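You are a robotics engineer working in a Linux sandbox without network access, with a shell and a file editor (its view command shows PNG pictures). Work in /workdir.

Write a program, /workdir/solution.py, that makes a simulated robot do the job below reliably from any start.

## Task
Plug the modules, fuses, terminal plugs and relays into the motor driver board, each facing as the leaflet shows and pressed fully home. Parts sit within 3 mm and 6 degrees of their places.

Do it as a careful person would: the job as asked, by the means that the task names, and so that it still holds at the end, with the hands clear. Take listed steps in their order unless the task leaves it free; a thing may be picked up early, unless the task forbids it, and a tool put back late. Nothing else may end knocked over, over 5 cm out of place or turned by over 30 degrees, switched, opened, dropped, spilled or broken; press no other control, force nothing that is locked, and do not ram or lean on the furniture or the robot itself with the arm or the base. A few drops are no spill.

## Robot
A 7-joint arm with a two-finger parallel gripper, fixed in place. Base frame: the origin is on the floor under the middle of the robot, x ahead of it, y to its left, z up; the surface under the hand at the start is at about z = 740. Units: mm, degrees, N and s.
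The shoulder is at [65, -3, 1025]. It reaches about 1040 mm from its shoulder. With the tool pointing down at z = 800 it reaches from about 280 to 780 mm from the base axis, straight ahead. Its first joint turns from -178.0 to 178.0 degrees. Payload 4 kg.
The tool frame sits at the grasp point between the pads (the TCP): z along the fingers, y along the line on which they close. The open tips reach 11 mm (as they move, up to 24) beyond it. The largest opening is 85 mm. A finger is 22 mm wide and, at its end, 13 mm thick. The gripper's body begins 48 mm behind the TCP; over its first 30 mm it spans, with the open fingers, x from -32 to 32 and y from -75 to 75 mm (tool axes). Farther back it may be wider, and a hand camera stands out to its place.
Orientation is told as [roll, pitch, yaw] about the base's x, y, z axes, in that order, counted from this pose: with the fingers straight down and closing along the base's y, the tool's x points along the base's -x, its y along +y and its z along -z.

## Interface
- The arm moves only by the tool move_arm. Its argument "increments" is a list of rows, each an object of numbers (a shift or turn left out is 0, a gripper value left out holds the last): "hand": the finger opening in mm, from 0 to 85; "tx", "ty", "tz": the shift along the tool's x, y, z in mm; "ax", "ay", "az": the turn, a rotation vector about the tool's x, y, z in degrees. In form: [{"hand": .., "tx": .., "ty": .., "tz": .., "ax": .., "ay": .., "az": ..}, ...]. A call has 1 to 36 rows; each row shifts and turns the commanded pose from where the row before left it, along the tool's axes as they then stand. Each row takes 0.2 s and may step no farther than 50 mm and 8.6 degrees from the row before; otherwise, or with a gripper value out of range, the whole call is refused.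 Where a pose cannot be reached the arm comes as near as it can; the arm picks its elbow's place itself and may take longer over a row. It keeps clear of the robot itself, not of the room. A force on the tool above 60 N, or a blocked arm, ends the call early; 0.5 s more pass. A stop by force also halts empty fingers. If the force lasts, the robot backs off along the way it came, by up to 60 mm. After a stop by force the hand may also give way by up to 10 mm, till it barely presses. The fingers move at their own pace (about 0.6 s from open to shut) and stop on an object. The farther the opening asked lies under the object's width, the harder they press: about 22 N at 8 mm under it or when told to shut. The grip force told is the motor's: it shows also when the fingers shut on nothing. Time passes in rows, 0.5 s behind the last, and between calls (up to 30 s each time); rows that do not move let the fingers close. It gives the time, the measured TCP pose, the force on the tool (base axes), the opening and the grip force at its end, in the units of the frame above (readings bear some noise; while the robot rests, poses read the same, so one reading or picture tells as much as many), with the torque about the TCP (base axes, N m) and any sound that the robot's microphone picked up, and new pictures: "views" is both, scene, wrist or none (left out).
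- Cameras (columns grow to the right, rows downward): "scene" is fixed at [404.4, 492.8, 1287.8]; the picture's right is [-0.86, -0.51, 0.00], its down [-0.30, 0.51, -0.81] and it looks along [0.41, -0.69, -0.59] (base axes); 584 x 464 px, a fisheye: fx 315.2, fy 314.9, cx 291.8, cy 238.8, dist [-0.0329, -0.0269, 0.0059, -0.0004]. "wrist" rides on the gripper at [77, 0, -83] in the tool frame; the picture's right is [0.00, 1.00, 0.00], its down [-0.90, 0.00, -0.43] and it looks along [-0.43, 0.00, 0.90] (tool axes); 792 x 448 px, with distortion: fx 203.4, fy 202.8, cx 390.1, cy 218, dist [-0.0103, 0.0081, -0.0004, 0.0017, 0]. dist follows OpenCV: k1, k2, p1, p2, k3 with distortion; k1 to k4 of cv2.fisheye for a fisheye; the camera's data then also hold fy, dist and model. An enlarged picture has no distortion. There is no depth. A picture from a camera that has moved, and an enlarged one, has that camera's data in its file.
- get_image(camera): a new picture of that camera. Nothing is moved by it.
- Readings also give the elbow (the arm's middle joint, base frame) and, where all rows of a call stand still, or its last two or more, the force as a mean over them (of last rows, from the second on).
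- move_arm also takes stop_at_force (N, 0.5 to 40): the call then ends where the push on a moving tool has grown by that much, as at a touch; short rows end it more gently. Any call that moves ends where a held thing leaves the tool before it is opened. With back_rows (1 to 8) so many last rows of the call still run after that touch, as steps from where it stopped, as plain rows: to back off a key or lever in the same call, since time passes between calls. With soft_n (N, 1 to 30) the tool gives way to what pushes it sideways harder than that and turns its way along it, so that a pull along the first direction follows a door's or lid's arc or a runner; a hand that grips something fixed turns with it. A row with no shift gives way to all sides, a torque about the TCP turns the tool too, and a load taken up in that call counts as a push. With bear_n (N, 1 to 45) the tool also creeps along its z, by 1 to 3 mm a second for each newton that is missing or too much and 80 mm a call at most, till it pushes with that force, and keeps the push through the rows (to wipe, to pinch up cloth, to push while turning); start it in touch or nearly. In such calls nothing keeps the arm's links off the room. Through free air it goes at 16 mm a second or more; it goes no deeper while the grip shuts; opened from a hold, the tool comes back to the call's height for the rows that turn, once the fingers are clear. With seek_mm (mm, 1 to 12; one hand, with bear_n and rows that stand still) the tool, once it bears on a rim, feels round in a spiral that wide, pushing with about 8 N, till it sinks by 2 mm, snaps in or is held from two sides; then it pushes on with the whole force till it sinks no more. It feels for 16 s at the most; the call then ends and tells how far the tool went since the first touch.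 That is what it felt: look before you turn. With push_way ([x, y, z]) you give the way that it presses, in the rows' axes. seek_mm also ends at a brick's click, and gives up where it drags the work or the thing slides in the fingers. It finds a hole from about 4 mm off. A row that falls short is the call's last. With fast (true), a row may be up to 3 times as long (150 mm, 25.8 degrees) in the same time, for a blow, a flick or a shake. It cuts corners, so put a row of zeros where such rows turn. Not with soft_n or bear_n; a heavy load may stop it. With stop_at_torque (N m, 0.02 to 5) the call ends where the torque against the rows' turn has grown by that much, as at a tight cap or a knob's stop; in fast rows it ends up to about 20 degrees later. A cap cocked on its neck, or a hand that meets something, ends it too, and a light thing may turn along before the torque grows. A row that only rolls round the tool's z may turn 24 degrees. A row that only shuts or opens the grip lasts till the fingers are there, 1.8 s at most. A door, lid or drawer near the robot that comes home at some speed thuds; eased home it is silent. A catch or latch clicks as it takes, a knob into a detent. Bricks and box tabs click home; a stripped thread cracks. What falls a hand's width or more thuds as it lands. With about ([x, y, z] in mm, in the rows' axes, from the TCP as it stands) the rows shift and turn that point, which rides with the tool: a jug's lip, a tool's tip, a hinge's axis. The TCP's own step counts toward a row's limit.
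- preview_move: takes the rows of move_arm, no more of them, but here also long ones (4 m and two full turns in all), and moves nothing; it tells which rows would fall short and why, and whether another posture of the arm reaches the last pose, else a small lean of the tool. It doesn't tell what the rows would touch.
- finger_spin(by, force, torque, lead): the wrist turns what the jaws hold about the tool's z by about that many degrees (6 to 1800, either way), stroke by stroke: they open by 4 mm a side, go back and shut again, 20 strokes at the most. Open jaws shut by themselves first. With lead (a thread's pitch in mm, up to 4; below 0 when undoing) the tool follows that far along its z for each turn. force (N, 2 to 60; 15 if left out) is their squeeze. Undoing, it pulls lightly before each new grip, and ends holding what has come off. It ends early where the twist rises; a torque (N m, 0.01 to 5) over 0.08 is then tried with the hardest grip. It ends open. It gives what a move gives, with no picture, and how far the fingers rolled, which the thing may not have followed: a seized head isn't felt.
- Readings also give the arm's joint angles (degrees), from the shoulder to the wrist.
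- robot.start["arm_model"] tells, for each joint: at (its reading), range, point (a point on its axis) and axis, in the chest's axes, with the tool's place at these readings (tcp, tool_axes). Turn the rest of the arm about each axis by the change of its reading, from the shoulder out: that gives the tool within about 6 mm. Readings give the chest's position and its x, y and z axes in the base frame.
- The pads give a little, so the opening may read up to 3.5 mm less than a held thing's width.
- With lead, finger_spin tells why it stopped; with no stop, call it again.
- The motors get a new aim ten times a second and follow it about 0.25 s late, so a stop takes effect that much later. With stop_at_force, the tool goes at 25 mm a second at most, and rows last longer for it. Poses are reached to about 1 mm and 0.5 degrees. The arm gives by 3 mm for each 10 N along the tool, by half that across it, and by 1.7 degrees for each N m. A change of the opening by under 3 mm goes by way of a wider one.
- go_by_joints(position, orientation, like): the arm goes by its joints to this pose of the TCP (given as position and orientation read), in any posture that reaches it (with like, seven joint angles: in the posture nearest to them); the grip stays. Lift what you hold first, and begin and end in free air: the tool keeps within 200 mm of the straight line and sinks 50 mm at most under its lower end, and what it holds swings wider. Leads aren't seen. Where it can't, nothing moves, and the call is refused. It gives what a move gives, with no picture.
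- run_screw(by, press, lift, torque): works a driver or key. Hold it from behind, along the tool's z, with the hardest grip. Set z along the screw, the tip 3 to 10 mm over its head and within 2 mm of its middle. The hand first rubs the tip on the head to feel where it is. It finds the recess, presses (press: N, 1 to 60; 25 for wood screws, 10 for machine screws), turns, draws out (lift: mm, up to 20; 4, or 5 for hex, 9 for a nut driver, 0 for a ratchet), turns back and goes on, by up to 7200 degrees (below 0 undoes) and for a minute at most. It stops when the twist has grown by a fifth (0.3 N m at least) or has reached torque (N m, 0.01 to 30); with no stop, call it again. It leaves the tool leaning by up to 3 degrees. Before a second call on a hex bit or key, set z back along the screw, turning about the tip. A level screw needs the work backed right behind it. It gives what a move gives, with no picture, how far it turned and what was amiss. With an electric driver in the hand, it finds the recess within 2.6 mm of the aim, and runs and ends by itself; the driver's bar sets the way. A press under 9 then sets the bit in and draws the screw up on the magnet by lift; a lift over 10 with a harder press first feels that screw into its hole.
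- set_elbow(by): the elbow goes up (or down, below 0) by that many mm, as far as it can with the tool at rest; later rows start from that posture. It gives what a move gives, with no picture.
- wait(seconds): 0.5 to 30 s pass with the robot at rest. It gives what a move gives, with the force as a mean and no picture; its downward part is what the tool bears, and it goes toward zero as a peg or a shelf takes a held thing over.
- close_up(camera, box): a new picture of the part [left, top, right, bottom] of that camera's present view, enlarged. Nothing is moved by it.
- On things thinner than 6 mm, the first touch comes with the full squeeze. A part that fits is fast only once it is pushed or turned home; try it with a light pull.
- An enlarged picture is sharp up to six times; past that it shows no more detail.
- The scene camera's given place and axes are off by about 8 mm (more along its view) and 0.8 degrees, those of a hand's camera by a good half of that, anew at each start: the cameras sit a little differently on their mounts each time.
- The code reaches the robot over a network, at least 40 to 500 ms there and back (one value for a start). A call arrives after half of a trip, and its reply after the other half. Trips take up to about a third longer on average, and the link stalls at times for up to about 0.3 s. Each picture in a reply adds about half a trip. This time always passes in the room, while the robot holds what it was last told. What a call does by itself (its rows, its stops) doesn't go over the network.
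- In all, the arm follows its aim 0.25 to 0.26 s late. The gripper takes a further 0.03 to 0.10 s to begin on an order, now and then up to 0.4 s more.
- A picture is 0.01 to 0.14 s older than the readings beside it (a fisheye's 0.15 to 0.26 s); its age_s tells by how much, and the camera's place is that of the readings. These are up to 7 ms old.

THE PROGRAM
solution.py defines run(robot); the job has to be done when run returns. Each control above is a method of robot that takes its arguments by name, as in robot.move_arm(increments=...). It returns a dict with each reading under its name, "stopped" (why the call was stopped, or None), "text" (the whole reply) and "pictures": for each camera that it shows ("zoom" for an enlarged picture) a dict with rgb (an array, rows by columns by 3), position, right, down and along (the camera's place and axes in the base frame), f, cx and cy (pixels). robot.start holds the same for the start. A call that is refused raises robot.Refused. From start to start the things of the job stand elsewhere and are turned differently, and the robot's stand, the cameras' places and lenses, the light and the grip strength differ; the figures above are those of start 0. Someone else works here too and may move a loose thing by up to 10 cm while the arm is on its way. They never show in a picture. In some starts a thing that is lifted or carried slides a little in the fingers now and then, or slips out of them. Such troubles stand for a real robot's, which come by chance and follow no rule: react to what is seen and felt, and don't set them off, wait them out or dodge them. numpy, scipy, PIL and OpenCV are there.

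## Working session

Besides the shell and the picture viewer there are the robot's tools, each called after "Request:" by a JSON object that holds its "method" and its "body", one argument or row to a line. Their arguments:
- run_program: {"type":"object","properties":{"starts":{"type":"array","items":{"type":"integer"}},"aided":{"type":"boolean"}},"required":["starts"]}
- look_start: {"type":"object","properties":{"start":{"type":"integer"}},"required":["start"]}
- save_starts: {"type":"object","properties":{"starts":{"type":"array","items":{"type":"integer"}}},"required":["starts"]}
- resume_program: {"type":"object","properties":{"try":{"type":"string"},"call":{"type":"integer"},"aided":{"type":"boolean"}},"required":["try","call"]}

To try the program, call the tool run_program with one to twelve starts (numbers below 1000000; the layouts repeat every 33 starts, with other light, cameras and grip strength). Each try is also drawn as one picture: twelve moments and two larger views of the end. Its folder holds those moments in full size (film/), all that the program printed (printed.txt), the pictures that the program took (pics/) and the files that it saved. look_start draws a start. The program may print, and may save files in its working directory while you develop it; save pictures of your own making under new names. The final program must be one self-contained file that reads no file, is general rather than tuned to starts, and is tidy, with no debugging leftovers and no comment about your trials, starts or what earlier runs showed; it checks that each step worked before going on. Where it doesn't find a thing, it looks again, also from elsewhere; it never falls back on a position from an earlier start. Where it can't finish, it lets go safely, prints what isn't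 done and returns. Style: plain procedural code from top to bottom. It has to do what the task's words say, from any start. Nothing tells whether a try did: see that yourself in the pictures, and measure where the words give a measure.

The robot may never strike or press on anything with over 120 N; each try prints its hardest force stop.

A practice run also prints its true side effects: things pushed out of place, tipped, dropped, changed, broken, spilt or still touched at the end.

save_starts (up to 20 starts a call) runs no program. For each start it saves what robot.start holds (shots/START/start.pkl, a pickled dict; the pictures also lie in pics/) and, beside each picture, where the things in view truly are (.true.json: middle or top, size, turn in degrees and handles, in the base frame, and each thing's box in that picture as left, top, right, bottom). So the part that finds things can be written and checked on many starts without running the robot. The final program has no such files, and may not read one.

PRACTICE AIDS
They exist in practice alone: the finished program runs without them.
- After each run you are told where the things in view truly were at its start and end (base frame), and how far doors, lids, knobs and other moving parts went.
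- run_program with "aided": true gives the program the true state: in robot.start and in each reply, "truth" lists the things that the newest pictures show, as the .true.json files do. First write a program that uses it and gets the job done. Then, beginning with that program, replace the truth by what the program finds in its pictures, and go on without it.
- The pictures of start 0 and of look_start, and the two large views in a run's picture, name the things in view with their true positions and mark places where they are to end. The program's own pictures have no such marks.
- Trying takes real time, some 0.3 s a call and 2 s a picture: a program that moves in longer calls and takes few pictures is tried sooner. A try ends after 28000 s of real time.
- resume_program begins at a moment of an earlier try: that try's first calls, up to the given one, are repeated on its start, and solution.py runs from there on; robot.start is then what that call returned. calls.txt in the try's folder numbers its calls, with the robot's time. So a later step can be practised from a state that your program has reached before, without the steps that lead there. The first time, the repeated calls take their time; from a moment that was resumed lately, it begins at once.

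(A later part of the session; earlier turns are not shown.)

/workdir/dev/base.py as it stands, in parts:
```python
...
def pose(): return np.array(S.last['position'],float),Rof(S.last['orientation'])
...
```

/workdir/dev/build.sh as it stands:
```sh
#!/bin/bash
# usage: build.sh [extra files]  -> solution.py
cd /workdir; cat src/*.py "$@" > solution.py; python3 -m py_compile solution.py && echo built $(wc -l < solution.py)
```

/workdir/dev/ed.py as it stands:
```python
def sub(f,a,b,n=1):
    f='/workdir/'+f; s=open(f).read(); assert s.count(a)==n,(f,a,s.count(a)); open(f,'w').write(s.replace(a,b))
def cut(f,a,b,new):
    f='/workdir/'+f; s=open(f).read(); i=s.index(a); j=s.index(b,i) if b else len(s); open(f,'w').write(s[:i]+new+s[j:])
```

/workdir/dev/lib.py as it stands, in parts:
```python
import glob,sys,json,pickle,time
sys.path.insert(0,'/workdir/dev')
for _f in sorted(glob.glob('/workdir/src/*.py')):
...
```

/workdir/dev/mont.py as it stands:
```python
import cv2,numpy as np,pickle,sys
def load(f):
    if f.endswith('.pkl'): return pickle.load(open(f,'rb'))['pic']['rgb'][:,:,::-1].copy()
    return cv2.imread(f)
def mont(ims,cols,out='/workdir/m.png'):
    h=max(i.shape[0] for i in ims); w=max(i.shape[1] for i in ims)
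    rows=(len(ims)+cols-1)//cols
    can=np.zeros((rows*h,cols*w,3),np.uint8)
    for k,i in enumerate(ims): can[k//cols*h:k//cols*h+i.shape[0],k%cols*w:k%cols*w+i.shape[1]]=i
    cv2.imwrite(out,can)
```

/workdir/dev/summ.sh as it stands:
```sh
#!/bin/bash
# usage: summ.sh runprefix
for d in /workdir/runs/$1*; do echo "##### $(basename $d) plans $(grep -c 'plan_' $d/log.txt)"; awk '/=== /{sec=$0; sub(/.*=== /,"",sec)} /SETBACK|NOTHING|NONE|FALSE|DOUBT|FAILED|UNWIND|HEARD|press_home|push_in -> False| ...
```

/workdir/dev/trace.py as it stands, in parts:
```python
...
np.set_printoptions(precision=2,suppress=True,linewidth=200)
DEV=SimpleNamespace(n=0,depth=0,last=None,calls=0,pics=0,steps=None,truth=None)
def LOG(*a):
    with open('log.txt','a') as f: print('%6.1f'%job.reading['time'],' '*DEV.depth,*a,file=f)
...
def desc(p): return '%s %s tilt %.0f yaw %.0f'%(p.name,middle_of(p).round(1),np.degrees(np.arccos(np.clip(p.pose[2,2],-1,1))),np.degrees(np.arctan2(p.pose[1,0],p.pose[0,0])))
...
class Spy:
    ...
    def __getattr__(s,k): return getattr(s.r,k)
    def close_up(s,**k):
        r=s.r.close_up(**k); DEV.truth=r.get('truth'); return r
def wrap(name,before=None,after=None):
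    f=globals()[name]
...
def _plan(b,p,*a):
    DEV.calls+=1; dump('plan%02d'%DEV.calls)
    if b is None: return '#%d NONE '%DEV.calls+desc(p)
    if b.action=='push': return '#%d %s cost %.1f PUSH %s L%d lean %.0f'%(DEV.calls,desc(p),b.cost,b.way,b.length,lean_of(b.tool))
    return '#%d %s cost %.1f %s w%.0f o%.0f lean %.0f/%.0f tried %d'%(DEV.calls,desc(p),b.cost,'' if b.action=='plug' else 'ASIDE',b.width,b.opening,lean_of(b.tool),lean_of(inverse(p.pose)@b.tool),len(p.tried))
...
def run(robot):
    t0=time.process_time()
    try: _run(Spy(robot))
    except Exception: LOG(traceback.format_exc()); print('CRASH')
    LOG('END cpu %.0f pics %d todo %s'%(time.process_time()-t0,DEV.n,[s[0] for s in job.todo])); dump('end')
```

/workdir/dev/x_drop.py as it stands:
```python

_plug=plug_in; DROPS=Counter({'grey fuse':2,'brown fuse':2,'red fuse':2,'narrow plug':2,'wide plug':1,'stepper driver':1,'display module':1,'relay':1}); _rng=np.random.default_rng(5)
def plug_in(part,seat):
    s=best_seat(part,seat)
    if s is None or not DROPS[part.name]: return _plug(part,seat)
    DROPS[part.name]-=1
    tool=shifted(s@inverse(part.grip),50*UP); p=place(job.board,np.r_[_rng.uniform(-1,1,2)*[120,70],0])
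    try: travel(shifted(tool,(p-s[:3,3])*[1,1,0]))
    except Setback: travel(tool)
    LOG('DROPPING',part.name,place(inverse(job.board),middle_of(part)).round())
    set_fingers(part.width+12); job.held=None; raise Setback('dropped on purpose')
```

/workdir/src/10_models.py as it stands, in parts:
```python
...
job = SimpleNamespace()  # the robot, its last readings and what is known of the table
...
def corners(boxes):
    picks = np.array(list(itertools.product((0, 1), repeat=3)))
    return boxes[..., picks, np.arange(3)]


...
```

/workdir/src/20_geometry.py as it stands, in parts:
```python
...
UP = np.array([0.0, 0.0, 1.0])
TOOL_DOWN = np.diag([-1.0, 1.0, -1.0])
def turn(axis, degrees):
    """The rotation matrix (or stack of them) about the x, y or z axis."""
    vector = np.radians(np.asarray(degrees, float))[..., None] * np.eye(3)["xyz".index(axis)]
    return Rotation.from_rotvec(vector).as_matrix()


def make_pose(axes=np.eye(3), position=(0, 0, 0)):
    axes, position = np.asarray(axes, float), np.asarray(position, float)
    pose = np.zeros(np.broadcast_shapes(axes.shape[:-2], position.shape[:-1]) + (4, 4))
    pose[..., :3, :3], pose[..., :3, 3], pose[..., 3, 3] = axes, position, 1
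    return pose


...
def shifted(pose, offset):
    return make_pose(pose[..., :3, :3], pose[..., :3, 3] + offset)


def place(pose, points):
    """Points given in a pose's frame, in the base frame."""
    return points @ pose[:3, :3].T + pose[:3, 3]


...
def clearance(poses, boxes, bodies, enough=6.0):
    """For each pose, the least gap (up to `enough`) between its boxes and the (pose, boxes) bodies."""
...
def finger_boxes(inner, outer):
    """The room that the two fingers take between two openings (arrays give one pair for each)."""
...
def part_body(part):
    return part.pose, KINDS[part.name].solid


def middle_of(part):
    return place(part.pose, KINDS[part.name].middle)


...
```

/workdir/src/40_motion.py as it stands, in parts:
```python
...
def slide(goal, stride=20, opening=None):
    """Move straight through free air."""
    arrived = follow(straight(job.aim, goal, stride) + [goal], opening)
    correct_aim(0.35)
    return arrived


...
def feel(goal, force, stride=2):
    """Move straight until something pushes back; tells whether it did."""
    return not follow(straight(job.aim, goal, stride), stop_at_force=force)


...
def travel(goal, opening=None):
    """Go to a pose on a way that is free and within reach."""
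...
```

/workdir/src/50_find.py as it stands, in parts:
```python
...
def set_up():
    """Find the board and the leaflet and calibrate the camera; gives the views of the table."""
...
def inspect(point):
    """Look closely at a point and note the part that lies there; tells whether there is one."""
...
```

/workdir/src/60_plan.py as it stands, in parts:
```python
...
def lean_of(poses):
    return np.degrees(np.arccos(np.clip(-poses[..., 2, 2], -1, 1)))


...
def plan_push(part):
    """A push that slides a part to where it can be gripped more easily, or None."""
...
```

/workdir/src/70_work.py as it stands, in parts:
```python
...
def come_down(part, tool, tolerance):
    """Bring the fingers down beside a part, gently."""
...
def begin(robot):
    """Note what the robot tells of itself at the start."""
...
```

```bash
cd /workdir; dev/summ.sh 022 | cut -c1-190 | head -90
```

```text
##### 022_start16 plans 118
[DISPLAY] 428.1 search_for ('display module', array([608.94, -98.63, 815.37]))
[DRIVER 1] 667.2 search_for ('stepper driver', array([536.45, -28.01, 817.73]))
[DRIVER 2] 721.5 travel SETBACK there is no free way for the arm short 0
   (x2)
[FUSE 2 A] 943.6 plan_grip -> #15 NONE grey fuse [825.7 220.6 741.5] tilt 88 yaw 123
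[FUSE 2 A] 943.6 plan_push -> #16 grey fuse [825.7 220.6 741.5] tilt 88 yaw 123 cost 2.8 PUSH [-0.87 0.5 0. ] L126 lean 30
[FUSE 2 A] 977.8 inspect -> NOTHING at [716. 284. 742.]
[FUSE 2 A] 977.8 search_for ('grey fuse', array([716.15, 283.92, 742.28]))
[FUSE 2 A] 980.2 follow_up -> missing {'grey fuse': 1}
   (x2)
[FUSE 2 A] 997.1 plan_grip -> #17 NONE grey fuse [824.4 221.1 741.7] tilt 87 yaw -60
[FUSE 2 A] 997.1 plan_push -> #18 grey fuse [824.4 221.1 741.7] tilt 87 yaw -60 cost 2.3 PUSH [-0.87 0.5 0. ] L84 lean 30
[FUSE 2 A]1039.0 inspect -> NOTHING at [751. 264. 742.]
[FUSE 2 A]1039.0 search_for ('grey fuse', array([750.74, 263.68, 742.28]))
[FUSE 2 A]1047.3 plan_grip -> #19 NONE grey fuse [823.1 222.5 741.7] tilt 92 yaw 122
[FUSE 2 A]1047.3 plan_push -> #20 grey fuse [823.1 222.5 741.7] tilt 92 yaw 122 cost 2.6 PUSH [-0.87 0.5 0. ] L77 lean 30
[FUSE 2 A]1091.8 inspect -> NOTHING at [756. 261. 742.]
[FUSE 2 A]1091.8 search_for ('grey fuse', array([756.06, 261.18, 742.28]))
[FUSE 2 A]1103.5 plan_grip -> #21 NONE grey fuse [820.9 222.2 742.3] tilt 87 yaw 119
[FUSE 2 A]1103.5 plan_push -> #22 grey fuse [820.9 222.2 742.3] tilt 87 yaw 119 cost 2.0 PUSH [-0.87 0.5 0. ] L77 lean 30
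[FUSE 2 A]1139.3 inspect -> NOTHING at [753. 262. 742.]
[FUSE 2 A]1139.3 search_for ('grey fuse', array([752.69, 261.67, 742.28]))
[FUSE 2 A]1147.7 plan_grip -> #23 NONE grey fuse [820.1 223.3 742.3] tilt 87 yaw 121
[FUSE 2 A]1147.7 plan_push -> #24 grey fuse [820.1 223.3 742.3] tilt 87 yaw 121 cost 2.1 PUSH [-0.87 0.5 0. ] L77 lean 30
[FUSE 2 A]1191.7 inspect -> NOTHING at [753. 262. 742.]
[FUSE 2 A]1191.7 search_for ('grey fuse', array([753.36, 261.9 , 742.28]))
[FUSE 2 A]1200.2 plan_grip -> #25 NONE grey fuse [820. 223.3 742.3] tilt 87 yaw 121
[FUSE 2 A]1200.2 plan_push -> #26 grey fuse [820. 223.3 742.3] tilt 87 yaw 121 cost 2.2 PUSH [-0.87 0.5 0. ] L77 lean 30
[FUSE 2 A]1244.4 inspect -> NOTHING at [752. 263. 742.]
[FUSE 2 A]1244.4 search_for ('grey fuse', array([751.75, 262.81, 742.28]))
[FUSE 2 A]1252.7 plan_grip -> #27 NONE grey fuse [830.4 235.4 742.3] tilt 87 yaw 172
[FUSE 2 A]1252.7 plan_push -> #28 grey fuse [830.4 235.4 742.3] tilt 87 yaw 172 cost 1.9 PUSH [-0.97 0.26 0. ] L98 lean 30
[FUSE 2 A]1299.9 inspect -> NOTHING at [734. 261. 742.]
[FUSE 2 A]1299.9 search_for ('grey fuse', array([734.34, 261.19, 742.28]))
[FUSE 2 A]1302.8 follow_up -> missing {'grey fuse': 1}
[FUSE 2 A]1312.9 inspect -> NOTHING at [643. 110. 749.]
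[FUSE 2 A]1312.9 follow_up -> missing {'grey fuse': 1}
[FUSE 2 A]1324.4 plan_grip -> #29 NONE grey fuse [830.2 235.9 742.3] tilt 87 yaw -7
[FUSE 2 A]1324.4 plan_push -> #30 grey fuse [830.2 235.9 742.3] tilt 87 yaw -7 cost 2.2 PUSH [-0.97 0.26 0. ] L119 lean 30
[FUSE 2 A]1376.2 inspect -> NOTHING at [715. 267. 742.]
[FUSE 2 A]1376.2 search_for ('grey fuse', array([715.46, 266.74, 742.28]))
[FUSE 2 A]1379.0 follow_up -> missing {'grey fuse': 1}
[FUSE 2 A]1391.0 inspect -> NOTHING at [640. 112. 749.]
[FUSE 2 A]1391.0 follow_up -> missing {'grey fuse': 1}
[FUSE 2 A]1402.7 survey (1,)
[FUSE 2 A]1422.0 unwind UNWIND [-36.3, 22.9, -113.6, 106.8, 19.9, 65.4, 3.7]
[FUSE 2 A]1555.8 plan_grip -> #31 NONE grey fuse [830.1 235.9 742.3] tilt 87 yaw -8
[FUSE 2 A]1555.8 plan_push -> #32 grey fuse [830.1 235.9 742.3] tilt 87 yaw -8 cost 2.3 PUSH [-0.97 0.26 0. ] L112 lean 30
[FUSE 2 A]1597.1 inspect -> NOTHING at [719. 266. 742.]
[FUSE 2 A]1597.1 search_for ('grey fuse', array([718.81, 265.77, 742.28]))
[FUSE 2 A]1600.8 follow_up -> missing {'grey fuse': 1}
[FUSE 2 A]1613.6 plan_grip -> #33 NONE grey fuse [830.1 235.9 742.2] tilt 87 yaw 172
[FUSE 2 A]1613.6 plan_push -> #34 grey fuse [830.1 235.9 742.2] tilt 87 yaw 172 cost 1.9 PUSH [-0.97 0.26 0. ] L98 lean 30
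[FUSE 2 A]1656.9 inspect -> NOTHING at [735. 261. 742.]
[FUSE 2 A]1656.9 search_for ('grey fuse', array([734.94, 261.45, 742.28]))
[FUSE 2 A]1669.0 plan_grip -> #35 NONE grey fuse [829.7 236. 742.3] tilt 87 yaw 173
[FUSE 2 A]1669.0 plan_push -> #36 grey fuse [829.7 236. 742.3] tilt 87 yaw 173 cost 1.8 PUSH [-0.97 0.26 0. ] L98 lean 30
[FUSE 2 A]1714.0 inspect -> NOTHING at [735. 261. 742.]
[FUSE 2 A]1714.0 search_for ('grey fuse', array([735.02, 261.39, 742.28]))
[FUSE 2 A]1717.0 follow_up -> missing {'grey fuse': 1}
[FUSE 2 A]1727.2 plan_grip -> #37 NONE grey fuse [830.1 236.3 742.3] tilt 87 yaw -8
[FUSE 2 A]1727.2 plan_push -> #38 grey fuse [830.1 236.3 742.3] tilt 87 yaw -8 cost 2.1 PUSH [-0.97 0.26 0. ] L112 lean 30
[FUSE 2 A]1769.8 inspect -> NOTHING at [720. 266. 742.]
[FUSE 2 A]1769.8 search_for ('grey fuse', array([719.95, 265.82, 742.28]))
[FUSE 2 A]1782.5 plan_grip -> #39 NONE grey fuse [830. 236.2 742.3] tilt 87 yaw 173
[FUSE 2 A]1782.5 plan_push -> #40 grey fuse [830. 236.2 742.3] tilt 87 yaw 173 cost 2.3 PUSH [-0.97 0.26 0. ] L98 lean 30
[FUSE 2 A]1829.9 inspect -> NOTHING at [734. 262. 742.]
[FUSE 2 A]1829.9 search_for ('grey fuse', array([734.33, 261.85, 742.28]))
[FUSE 2 A]1833.3 follow_up -> missing {'grey fuse': 1}
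[FUSE 2 A]1843.8 plan_grip -> #41 NONE grey fuse [829.7 236.4 742.3] tilt 87 yaw 173
[FUSE 2 A]1843.8 plan_push -> #42 grey fuse [829.7 236.4 742.3] tilt 87 yaw 173 cost 2.1 PUSH [-0.97 0.26 0. ] L119 lean 30
[FUSE 2 A]1893.7 inspect -> NOTHING at [714. 267. 742.]
[FUSE 2 A]1893.7 search_for ('grey fuse', array([714.04, 267.48, 742.28]))
[FUSE 2 A]1906.9 fill -> FAILED
[FUSE 5 A]1945.0 travel SETBACK there is no free way for the arm short 0
[FUSE 5 A]1966.4 search_for ('brown fuse', array([ 560.5 , -139.83, 816.5 ]))
[FUSE 5 A]1994.7 inspect -> NOTHING at [ 571. -146. 749.]
[FUSE 5 A]1994.7 follow_up -> missing {'brown fuse': 1}
[FUSE 5 A]2032.4 search_for ('brown fuse', array([502.1 , -3.96, 816.34]))
[FUSE 10 A]2159.9 travel SETBACK there is no free way for the arm short 0
[FUSE 10 A]2172.8 search_for ('red fuse', array([ 504.99, -139.87, 818.73]))
[FUSE 10 A]2253.7 search_for ('red fuse', array([528.46, -62.4 , 817.69]))
[FUSE 10 A]2287.1 plug_in -> FALSE
[MOTOR 1]2390.3 search_for ('wide plug', array([629.11, -9.57, 816.84]))
[MOTOR 1]2415.3 inspect -> NOTHING at [629. 6. 749.]
[MOTOR 1]2415.3 follow_up -> missing {'wide plug': 1}
   (x3)
[MOTOR 1]2435.7 inspect -> NOTHING at [629. -10. 774.]
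[MOTOR 1]2435.7 survey (1,)
```

```bash
cd /workdir; awk '$1>940 && $1<1100' runs/022_start16/log.txt | grep -v search_pose | cut -c1-170 | head -30; awk -F'[ :]+' '{print}' runs/022_start16/calls.txt | sed -n 1,3p | cut -c1-200; grep -n " 96[0-9]\.\| 95[0-9]\." runs/022_start16/calls.txt | cut -c1-220 | head -14; grep -c . runs/022_start16/log.txt; grep "plan_push" runs/022_start16/log.txt | grep -v "grey fuse" | cut -c1-150
```

```text
 943.6   looks_home -> ok stepper driver v[103] agree 0.86 match 1.8 lead 168 d [-0.2  0.1  0. ] ang 0.8
 943.6  fill === FUSE 2 A
 943.6   plan_grip -> #15 NONE grey fuse [825.7 220.6 741.5] tilt 88 yaw 123
 943.6   plan_push -> #16 grey fuse [825.7 220.6 741.5] tilt 88 yaw 123 cost 2.8 PUSH [-0.87  0.5   0.  ] L126 lean 30
 960.0   edge_to -> err [ 0.1 -0.3 -0.2] Fz 0.8
 969.6   pushed -> length 126.6 expect [716.15 283.92 742.28] yaw 150
 977.8   inspect -> NOTHING at [716. 284. 742.]
 977.8   search_for ('grey fuse', array([716.15, 283.92, 742.28]))
 980.2    follow_up -> missing {'grey fuse': 1}
 983.4    follow_up -> missing {'grey fuse': 1}
 997.1     inspect -> FOUND grey fuse [824.4 221.1 741.7] tilt 87 yaw -60 lead 248 TRUE d[ 0.4  0.1 -0.3] tilt +0 yaw -0
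 997.1    follow_up -> missing {}
 997.1   plan_grip -> #17 NONE grey fuse [824.4 221.1 741.7] tilt 87 yaw -60
 997.1   plan_push -> #18 grey fuse [824.4 221.1 741.7] tilt 87 yaw -60 cost 2.3 PUSH [-0.87  0.5   0.  ] L84 lean 30
1023.5   edge_to -> err [ 0.2 -0.3 -0.3] Fz 0.4
1029.8   pushed -> length 85.1 expect [750.74 263.68 742.28] yaw -30
1039.0   inspect -> NOTHING at [751. 264. 742.]
1039.0   search_for ('grey fuse', array([750.74, 263.68, 742.28]))
1047.3     inspect -> FOUND grey fuse [823.1 222.5 741.7] tilt 92 yaw 122 lead 233 TRUE d[ 0.1  0.5 -0.3] tilt +5 yaw -0
1047.3    follow_up -> missing {}
1047.3   plan_grip -> #19 NONE grey fuse [823.1 222.5 741.7] tilt 92 yaw 122
1047.3   plan_push -> #20 grey fuse [823.1 222.5 741.7] tilt 92 yaw 122 cost 2.6 PUSH [-0.87  0.5   0.  ] L77 lean 30
1074.6   edge_to -> err [ 0.1 -0.5  0. ] Fz -0.1
1080.4   pushed -> length 77.4 expect [756.06 261.18 742.28] yaw 150
1091.8   inspect -> NOTHING at [756. 261. 742.]
1091.8   search_for ('grey fuse', array([756.06, 261.18, 742.28]))
1 1.4 s move_arm
2 1.5 s preview_move
3 5.7 s move_arm
488:488 953.4 s move_arm
489:489 954.6 s move_arm
490:490 956.5 s move_arm
491:491 958.1 s move_arm
492:492 959.1 s move_arm
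493:493 960.0 s move_arm
494:494 967.8 s move_arm
495:495 969.6 s move_arm
1056
```

```bash
cd /workdir/dev; export OMP_NUM_THREADS=1; python3 - <<'E'
from lib import *
for n in (17,19,21,23,25,27,29):
    for k,x in pickle.load(open(f'/workdir/runs/022_start16/plan{n+2:02d}.pkl','rb')).items(): setattr(job,k,x)
    p=[p for p in job.loose if p.name=='grey fuse'][0]
    print(n,len(p.tried),[(p.pose[:3,:3]@t).round(2)[2] for t in p.tried][-1:])
for k,x in pickle.load(open(f'/workdir/runs/022_start16/plan16.pkl','rb')).items(): setattr(job,k,x)
job.random=np.random.default_rng(0)
p=[p for p in job.loose if p.name=='grey fuse'][0]
for i in range(4):
    q=plan_push(p); print(q.tool[:3].round(2), place(q.tool,corners(finger_boxes(0,0)).reshape(-1,3))[:,2].min()-job.table)
E
python3 - <<'E'
import sys; sys.path.insert(0,'/workdir/dev')
from ed import *
sub('dev/trace.py',"    def close_up(s,**k):\n","    def close_up(s,**k):\n        if time.time()-DEV.t0>DEV.limit: raise RuntimeError('dev time limit')\n")
sub('dev/trace.py',"truth=None)","truth=None,t0=time.time(),limit=1800)")
sub('dev/trace.py',"    t0=time.process_time()\n","    t0=time.process_time(); DEV.t0=time.time()\n")
sub('dev/trace.py',"PUSH %s L%d lean %.0f'%(DEV.calls,desc(p),b.cost,b.way,b.length,lean_of(b.tool))","PUSH %s L%d lean %.0f up %s'%(DEV.calls,desc(p),b.cost,b.way,b.length,lean_of(b.tool),b.tool[2,:3])")
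E
cat > /workdir/dev/x_push.py <<'E'

def lowest(axes):
    tips=corners(finger_boxes(0,0)).reshape(-1,3)@axes.T
    return tips[tips[:,2]<tips[:,2].min()+.5].mean(0)
def run(robot):
    DEV.t0=time.time(); begin(robot); job.robot=Spy(robot); set_up()
    pt=np.array([470,-30,job.table])
    for lean,quarter in ((0,0),(30,0),(-30,0),(30,90),(45,90),(15,90),(-30,90)):
        axes=turn('z',180)@turn('y',lean)@turn('z',quarter)@TOOL_DOWN; tool=make_pose(axes,pt-lowest(axes))
        try: travel(shifted(tool,60*UP),0)
        except Setback: continue
        slide(shifted(tool,20*UP)); feel(shifted(tool,4*UP),3,4) or feel(shifted(tool,-9*UP),2.5,.7)
        LOG('TOUCH',lean,quarter,(job.tool-tool)[:3,3],job.reading['ft_force'],job.reading['opening']); slide(shifted(tool,60*UP))
    inspect(np.array([455,6,743.])); p=job.loose[-1]
    for head,lean,quarter,h in ((180,0,0,1.3),(0,0,90,1.3),(180,-30,0,1.3),(0,30,0,1.3),(180,-30,90,1.3),(0,30,90,1.3),(180,-30,90,0),(180,-15,90,1.0)):
        way=turn('z',head)[:,0]; axes=turn('z',head)@turn('y',-lean)@turn('z',quarter+180-head)@TOOL_DOWN
        tool=make_pose(axes,np.r_[middle_of(p)[:2],job.table+h]-lowest(axes))
        while clearance(tool[None],finger_boxes(0,0),[part_body(p)],2)[0]<1.5: tool=shifted(tool,-way)
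        try: travel(shifted(tool,60*UP),0)
        except Setback: continue
        come_down(p,tool,.5); F=[]
        for k in range(4): feel(shifted(job.aim,6*way),6,3); F.append('%s z%.1f'%(np.round(job.reading['ft_force']),job.tool[2,3]-tool[2,3]))
        slide(shifted(job.tool,UP-2*way),2); slide(shifted(job.tool,55*UP),10)
        job.loose=[]; m=middle_of(p)
        if not inspect(m+10*way): break
        p=job.loose[-1]; LOG('PUSHED',head,lean,quarter,h,'z.way %.2f'%(axes[:,2]@way),'moved',(middle_of(p)-m).round(1),*F)
E
cd /workdir; dev/build.sh dev/trace.py dev/x_push.py
```

```text
17 0 []
19 0 []
21 0 []
23 0 []
25 0 []
27 0 []
29 0 []
[[ -0.5   -0.75   0.43 836.01]
 [ -0.87   0.43  -0.25 216.17]
 [ -0.    -0.5   -0.87 769.91]] 2.6903645732425048
[[  0.5    0.75   0.43 837.64]
 [  0.87  -0.43  -0.25 216.99]
 [  0.     0.5   -0.87 768.59]] 1.370463461788745
[[  0.5    0.75   0.43 837.74]
 [  0.87  -0.43  -0.25 217.15]
 [  0.     0.5   -0.87 768.59]] 1.370463461788745
[[  0.5    0.75   0.43 836.79]
 [  0.87  -0.43  -0.25 215.52]
 [  0.     0.5   -0.87 768.59]] 1.370463461788745
built 2509
```

Request:
{"method": "run_program", "body": {
  "starts": [0]
}}

```text
start 0: the program ran to its end; ended at 240 s after 164 calls; force stops 0; side effects: none; picture: runs/023_start0/film.png
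truly, at the start (base frame, mm): plug-in relay middle [622.0, 499.0, 761.0], turned 155.0 degrees; plug-in relay middle [408.0, 157.0, 761.0], turned -77.0 degrees; plug-in relay middle [775.0, -301.0, 761.0], turned 145.0 degrees; stepper driver middle [441.0, 103.0, 751.0], turned -149.0 degrees; stepper driver middle [743.0, 451.0, 751.0], turned 32.0 degrees; wide terminal plug middle [535.0, 283.0, 751.0], turned 142.0 degrees; wide terminal plug middle [569.0, -75.0, 754.0], turned -158.0 degrees; wide terminal plug middle [715.0, -222.0, 750.0], turned 178.0 degrees; display module middle [461.0, -81.0, 749.0], turned -29.0 degrees; processor module middle [727.0, 256.0, 747.0], turned -156.0 degrees; narrow terminal plug middle [703.0, 472.0, 750.0], turned 19.0 degrees; red blade fuse middle [673.0, 368.0, 746.0], turned -1.0 degrees; brown blade fuse middle [455.0, 6.0, 742.0], turned -87.0 degrees; grey blade fuse middle [468.0, 241.0, 742.0], turned 35.0 degrees
truly, at the end (base frame, mm): plug-in relay middle [622.0, 499.0, 761.0], turned 155.0 degrees; plug-in relay middle [408.0, 157.0, 761.0], turned -77.0 degrees; plug-in relay middle [775.0, -301.0, 761.0], turned 145.0 degrees; stepper driver middle [441.0, 103.0, 751.0], turned -149.0 degrees; stepper driver middle [743.0, 451.0, 751.0], turned 32.0 degrees; wide terminal plug middle [535.0, 283.0, 751.0], turned 142.0 degrees; wide terminal plug middle [569.0, -75.0, 754.0], turned -158.0 degrees; display module middle [461.0, -81.0, 749.0], turned -29.0 degrees; processor module middle [727.0, 256.0, 747.0], turned -156.0 degrees; narrow terminal plug middle [703.0, 472.0, 750.0], turned 19.0 degrees; red blade fuse middle [673.0, 368.0, 746.0], turned -1.0 degrees; brown blade fuse middle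 [446.0, 7.0, 742.0], turned -90.0 degrees; grey blade fuse middle [468.0, 241.0, 742.0], turned 35.0 degrees
```

```bash
cd /workdir; grep "TOUCH\|PUSHED\|calibrate\|SETB" runs/023_start0/log.txt | sed 's/  */ /g'
```

```text
 41.8 calibrate -> [0.99 1. 1. 1. 1. 1. ] board [614.72 74.87 753.52]
 57.2 calibrate -> [0.99 1. 1. 1. 1. 1. ] board [614.71 74.87 753.66]
 63.8 TOUCH 0 0 [ 2.6 -1.3 -0.04] [-0.3, -0.5, -0.6] 0.0
 65.4 travel SETBACK there is no free way for the arm short 0
 72.5 TOUCH -30 0 [-0.06 0.1 -0.05] [0.2, -1.1, 0.8] 0.0
 84.6 TOUCH 30 90 [-0.17 0.7 -2.45] [0.5, -0.5, 0.0] 0.0
 86.2 travel SETBACK there is no free way for the arm short 0
 93.6 TOUCH 15 90 [ 0.3 0. -1.29] [0.8, 0.4, 0.8] 0.0
 103.0 TOUCH -30 90 [ 0.67 0.6 -2.45] [0.2, 0.2, 0.7] 0.0
 139.3 PUSHED 180 0 0 1.3 z.way 0.00 moved [-15. 0.2 0. ] [ 0. 0. -0.] z-0.5 [0. 0. 0.] z0.4 [ 2. -1. 2.] z0.5 [2. 0. 2.] z0.7
 166.5 PUSHED 0 0 90 1.3 z.way 0.00 moved [22. 0.2 0. ] [-0. -1. 0.] z0.6 [-0. -1. 0.] z-0.2 [ 0. -0. -0.] z0.3 [-1. 1. 2.] z0.2
 210.8 PUSHED 180 -30 0 1.3 z.way -0.50 moved [-15.2 0.5 -0. ] [-1. -1. 0.] z0.3 [ 1. -0. 2.] z0.4 [ 1. -0. 2.] z1.4 [ 0. -0. 1.] z0.6
 210.8 travel SETBACK there is no free way for the arm short 0
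 210.8 travel SETBACK there is no free way for the arm short 0
 210.8 travel SETBACK there is no free way for the arm short 0
 210.8 travel SETBACK there is no free way for the arm short 0
 239.6 PUSHED 180 -15 90 1.0 z.way -0.26 moved [-1.1 0.6 0. ] [-1. 0. 0.] z0.0 [ 0. -1. 2.] z0.3 [ 2. -1. 3.] z1.3 [3. 1. 4.] z1.8
```

```bash
cd /workdir
dev/summ.sh 022 | grep -v "FUSE 2 A" | grep -v "follow_up\|search_for" | cut -c1-150 | sed -n 1,60p; grep -A7 "=== DRIVER 2" runs/022_start16/log.txt | cut -c1-170
```

```text
##### 022_start16 plans 118
[DRIVER 2] 721.5 travel SETBACK there is no free way for the arm short 0
   (x2)
   (x2)
[FUSE 5 A]1945.0 travel SETBACK there is no free way for the arm short 0
[FUSE 5 A]1994.7 inspect -> NOTHING at [ 571. -146. 749.]
[FUSE 10 A]2159.9 travel SETBACK there is no free way for the arm short 0
[FUSE 10 A]2287.1 plug_in -> FALSE
[MOTOR 1]2415.3 inspect -> NOTHING at [629. 6. 749.]
   (x3)
[MOTOR 1]2435.7 inspect -> NOTHING at [629. -10. 774.]
[MOTOR 1]2435.7 survey (1,)
[MOTOR 1]2466.1 survey (2,)
[MOTOR 1]2484.9 survey (3,)
[MOTOR 1]2487.4 travel SETBACK there is no free way for the arm short 0
   (x3)
[MOTOR 1]2508.7 inspect -> NOTHING at [535. 207. 749.]
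[MOTOR 1]2514.6 inspect -> NOTHING at [635. -13. 749.]
[MOTOR 1]2527.5 inspect -> NOTHING at [ 560. -173. 749.]
[MOTOR 1]2533.8 inspect -> NOTHING at [ 644. -170. 749.]
[MOTOR 1]2540.9 inspect -> NOTHING at [ 560. -142. 749.]
[MOTOR 1]2547.8 inspect -> NOTHING at [ 485. -363. 749.]
[MOTOR 3]2662.1 survey (1,)
[MOTOR 3]2681.2 survey (2,)
[MOTOR 3]2709.0 inspect -> NOTHING at [ 512. -172. 749.]
[MOTOR 3]2717.2 inspect -> NOTHING at [484. 333. 749.]
[MOTOR 3]2724.7 inspect -> NOTHING at [ 565. -219. 749.]
[MOTOR 3]2739.4 inspect -> NOTHING at [ 551. -175. 749.]
[MOTOR 3]2746.3 inspect -> NOTHING at [634. -13. 749.]
[MOTOR 3]2746.3 fill -> FAILED
[RELAY 2]3031.9 unwind UNWIND [28.0, 70.2, 48.6, 33.4, 135.0, -86.7, -46.1]
[RELAY 3]3069.6 unwind UNWIND [35.7, 62.8, 74.5, 78.7, 119.8, -82.0, -143.3]
   (x2)
   (x2)
   (x2)
[MOTOR 3]4239.4 unwind UNWIND [-46.1, 66.8, -87.4, 93.2, -119.8, -72.1, 25.7]
   (x2)
   (x2)
   (x2)
   (x2)
 721.5  fill === DRIVER 2
 721.5   plan_grip -> #9 stepper driver [ 459.  -223.7  747.3] tilt 103 yaw 105 cost 14.0 ASIDE w12 o20 lean 58/45 tried 0
 721.5    travel SETBACK there is no free way for the arm short 0
 721.5   get_free 
 733.6    search_pose -> stepper driver [ 459.  -223.8  747.3] tilt 103 yaw 105 v[82, 83] agree 0.72 match 2.19 lead 216 merit 1014
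 733.6    search_pose -> brown fuse [ 461.8 -222.9  749.5] tilt 180 yaw 105 v[82, 83] agree 0.39 match 0.66 lead 14 merit 217
 733.6   inspect -> FOUND stepper driver [ 459.  -223.8  747.3] tilt 103 yaw 105 lead 216 TRUE d[-0.   0.2  0.3] tilt -1 yaw -0
 733.6   plan_grip -> #10 stepper driver [ 459.  -223.8  747.3] tilt 103 yaw 105 cost 15.1 ASIDE w12 o20 lean 51/52 tried 1
```

```bash
cd /workdir; cat > dev/errs.py <<'E'
import sys,re,glob,numpy as np
from collections import defaultdict
np.set_printoptions(precision=2,suppress=True)
D=defaultdict(list)
for f in sorted(sum((glob.glob('/workdir/runs/%s*/log.txt'%r) for r in sys.argv[1].split(',')),[])):
    for l in open(f):
        m=re.search(r'(measure_grip ->|FOUND) (\w+ ?\w*?) .*TRUE d\[(.*)\] tilt (\S+) yaw (\S+)',l)
        if m:
            k=(m[1][:5],'fuse' if 'fuse' in l else m[2].split()[0]); e=np.r_[np.array(m[3].split(),float),float(m[4]),float(m[5])]; D[k].append(e)
            if len(sys.argv)>2 and (abs(e[:3]).max()>2 or abs(e[3])>5): print(f.split('/')[-2][4:],re.sub(' +',' ',l.strip())[:175].replace('measure_grip -> ',''))
for k in sorted(D): A=np.array(D[k]); print(k,len(A),'rms',np.sqrt((A[:,:4]**2).mean(0)),'max',abs(A[:,:4]).max(0))
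E
python3 dev/errs.py 022 v
```

```text
start16 2400.4 inspect -> FOUND narrow plug [628.7 3.9 768.7] tilt 92 yaw 159 lead 107 TRUE d[ 257.7 -181.1 18.7] tilt +92 yaw +100
start16 2774.7 narrow plug v342 agree 0.68 match 2.3 lead 67 r[ 0. -1. -2.] t[ 1.1 -0. 0.8] open 13.9 SLID TRUE d[ 256.6 -181.1 66.2] tilt +92 yaw +65
('FOUND', 'display') 4 rms [0.44 0.53 0.23 0.  ] max [0.8 0.7 0.4 0. ]
('FOUND', 'fuse') 57 rms [0.29 0.36 0.33 1.11] max [0.6 0.7 0.7 5. ]
('FOUND', 'narrow') 4 rms [128.85  90.55   9.35  46.  ] max [257.7 181.1  18.7  92. ]
('FOUND', 'processor') 1 rms [0.2 0.1 0.  0. ] max [0.2 0.1 0.  0. ]
('FOUND', 'relay') 7 rms [0.2  0.38 0.22 0.  ] max [0.3 0.6 0.5 0. ]
('FOUND', 'stepper') 9 rms [0.29 0.45 0.24 0.67] max [0.7 1.1 0.3 1. ]
('FOUND', 'wide') 8 rms [0.54 0.26 0.17 0.35] max [0.7 0.4 0.2 1. ]
('measu', 'display') 7 rms [0.19 0.49 0.34 1.36] max [0.4 0.9 0.6 3. ]
('measu', 'fuse') 14 rms [0.45 0.38 0.53 1.67] max [1.  1.  1.1 3. ]
('measu', 'narrow') 4 rms [128.3   90.55  33.1   46.14] max [256.6 181.1  66.2  92. ]
('measu', 'processor') 2 rms [0.28 0.47 0.25 0.  ] max [0.4 0.6 0.3 0. ]
('measu', 'relay') 7 rms [0.45 0.4  0.34 1.13] max [0.7 0.7 0.7 2. ]
('measu', 'stepper') 13 rms [0.42 0.54 0.58 0.68] max [0.8 1.3 1.2 1. ]
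('measu', 'wide') 7 rms [0.37 0.21 0.42 1.31] max [0.6 0.4 0.7 2. ]
```

```bash
cd /workdir; wc -l src/*; cat dev/build.sh; ls dev
```

```text
   234 src/10_models.py
   282 src/20_geometry.py
   496 src/30_vision.py
   224 src/40_motion.py
   434 src/50_find.py
   290 src/60_plan.py
   420 src/70_work.py
  2380 total
#!/bin/bash
# usage: build.sh [extra files]  -> solution.py
cd /workdir; cat src/*.py "$@" > solution.py; python3 -m py_compile solution.py && echo built $(wc -l < solution.py)
ba.py
base.py
build.sh
cal3.pkl
cal3b.pkl
colours.pkl
ed.py
errs.py
fit.py
fitboard.py
fitparts.py
fittray.py
geo2.py
geo3.py
geo4.py
kin.py
leaf.py
learn.py
learn2.py
lib.py
mont.py
mos.py
mos2.py
q1.py
q2.py
q3.py
q4.py
q5.py
q6.py
summ.sh
t1.py
t10.py
t11.py
t12.py
t2.py
t3.py
t4.py
t5.py
t6.py
t7.py
t8.py
t9.py
trace.py
x1.py
x2.py
x_common.py
x_drag.py
x_drop.py
x_ins.py
x_push.py
x_read.py
x_truth.py
x_unw.py
```

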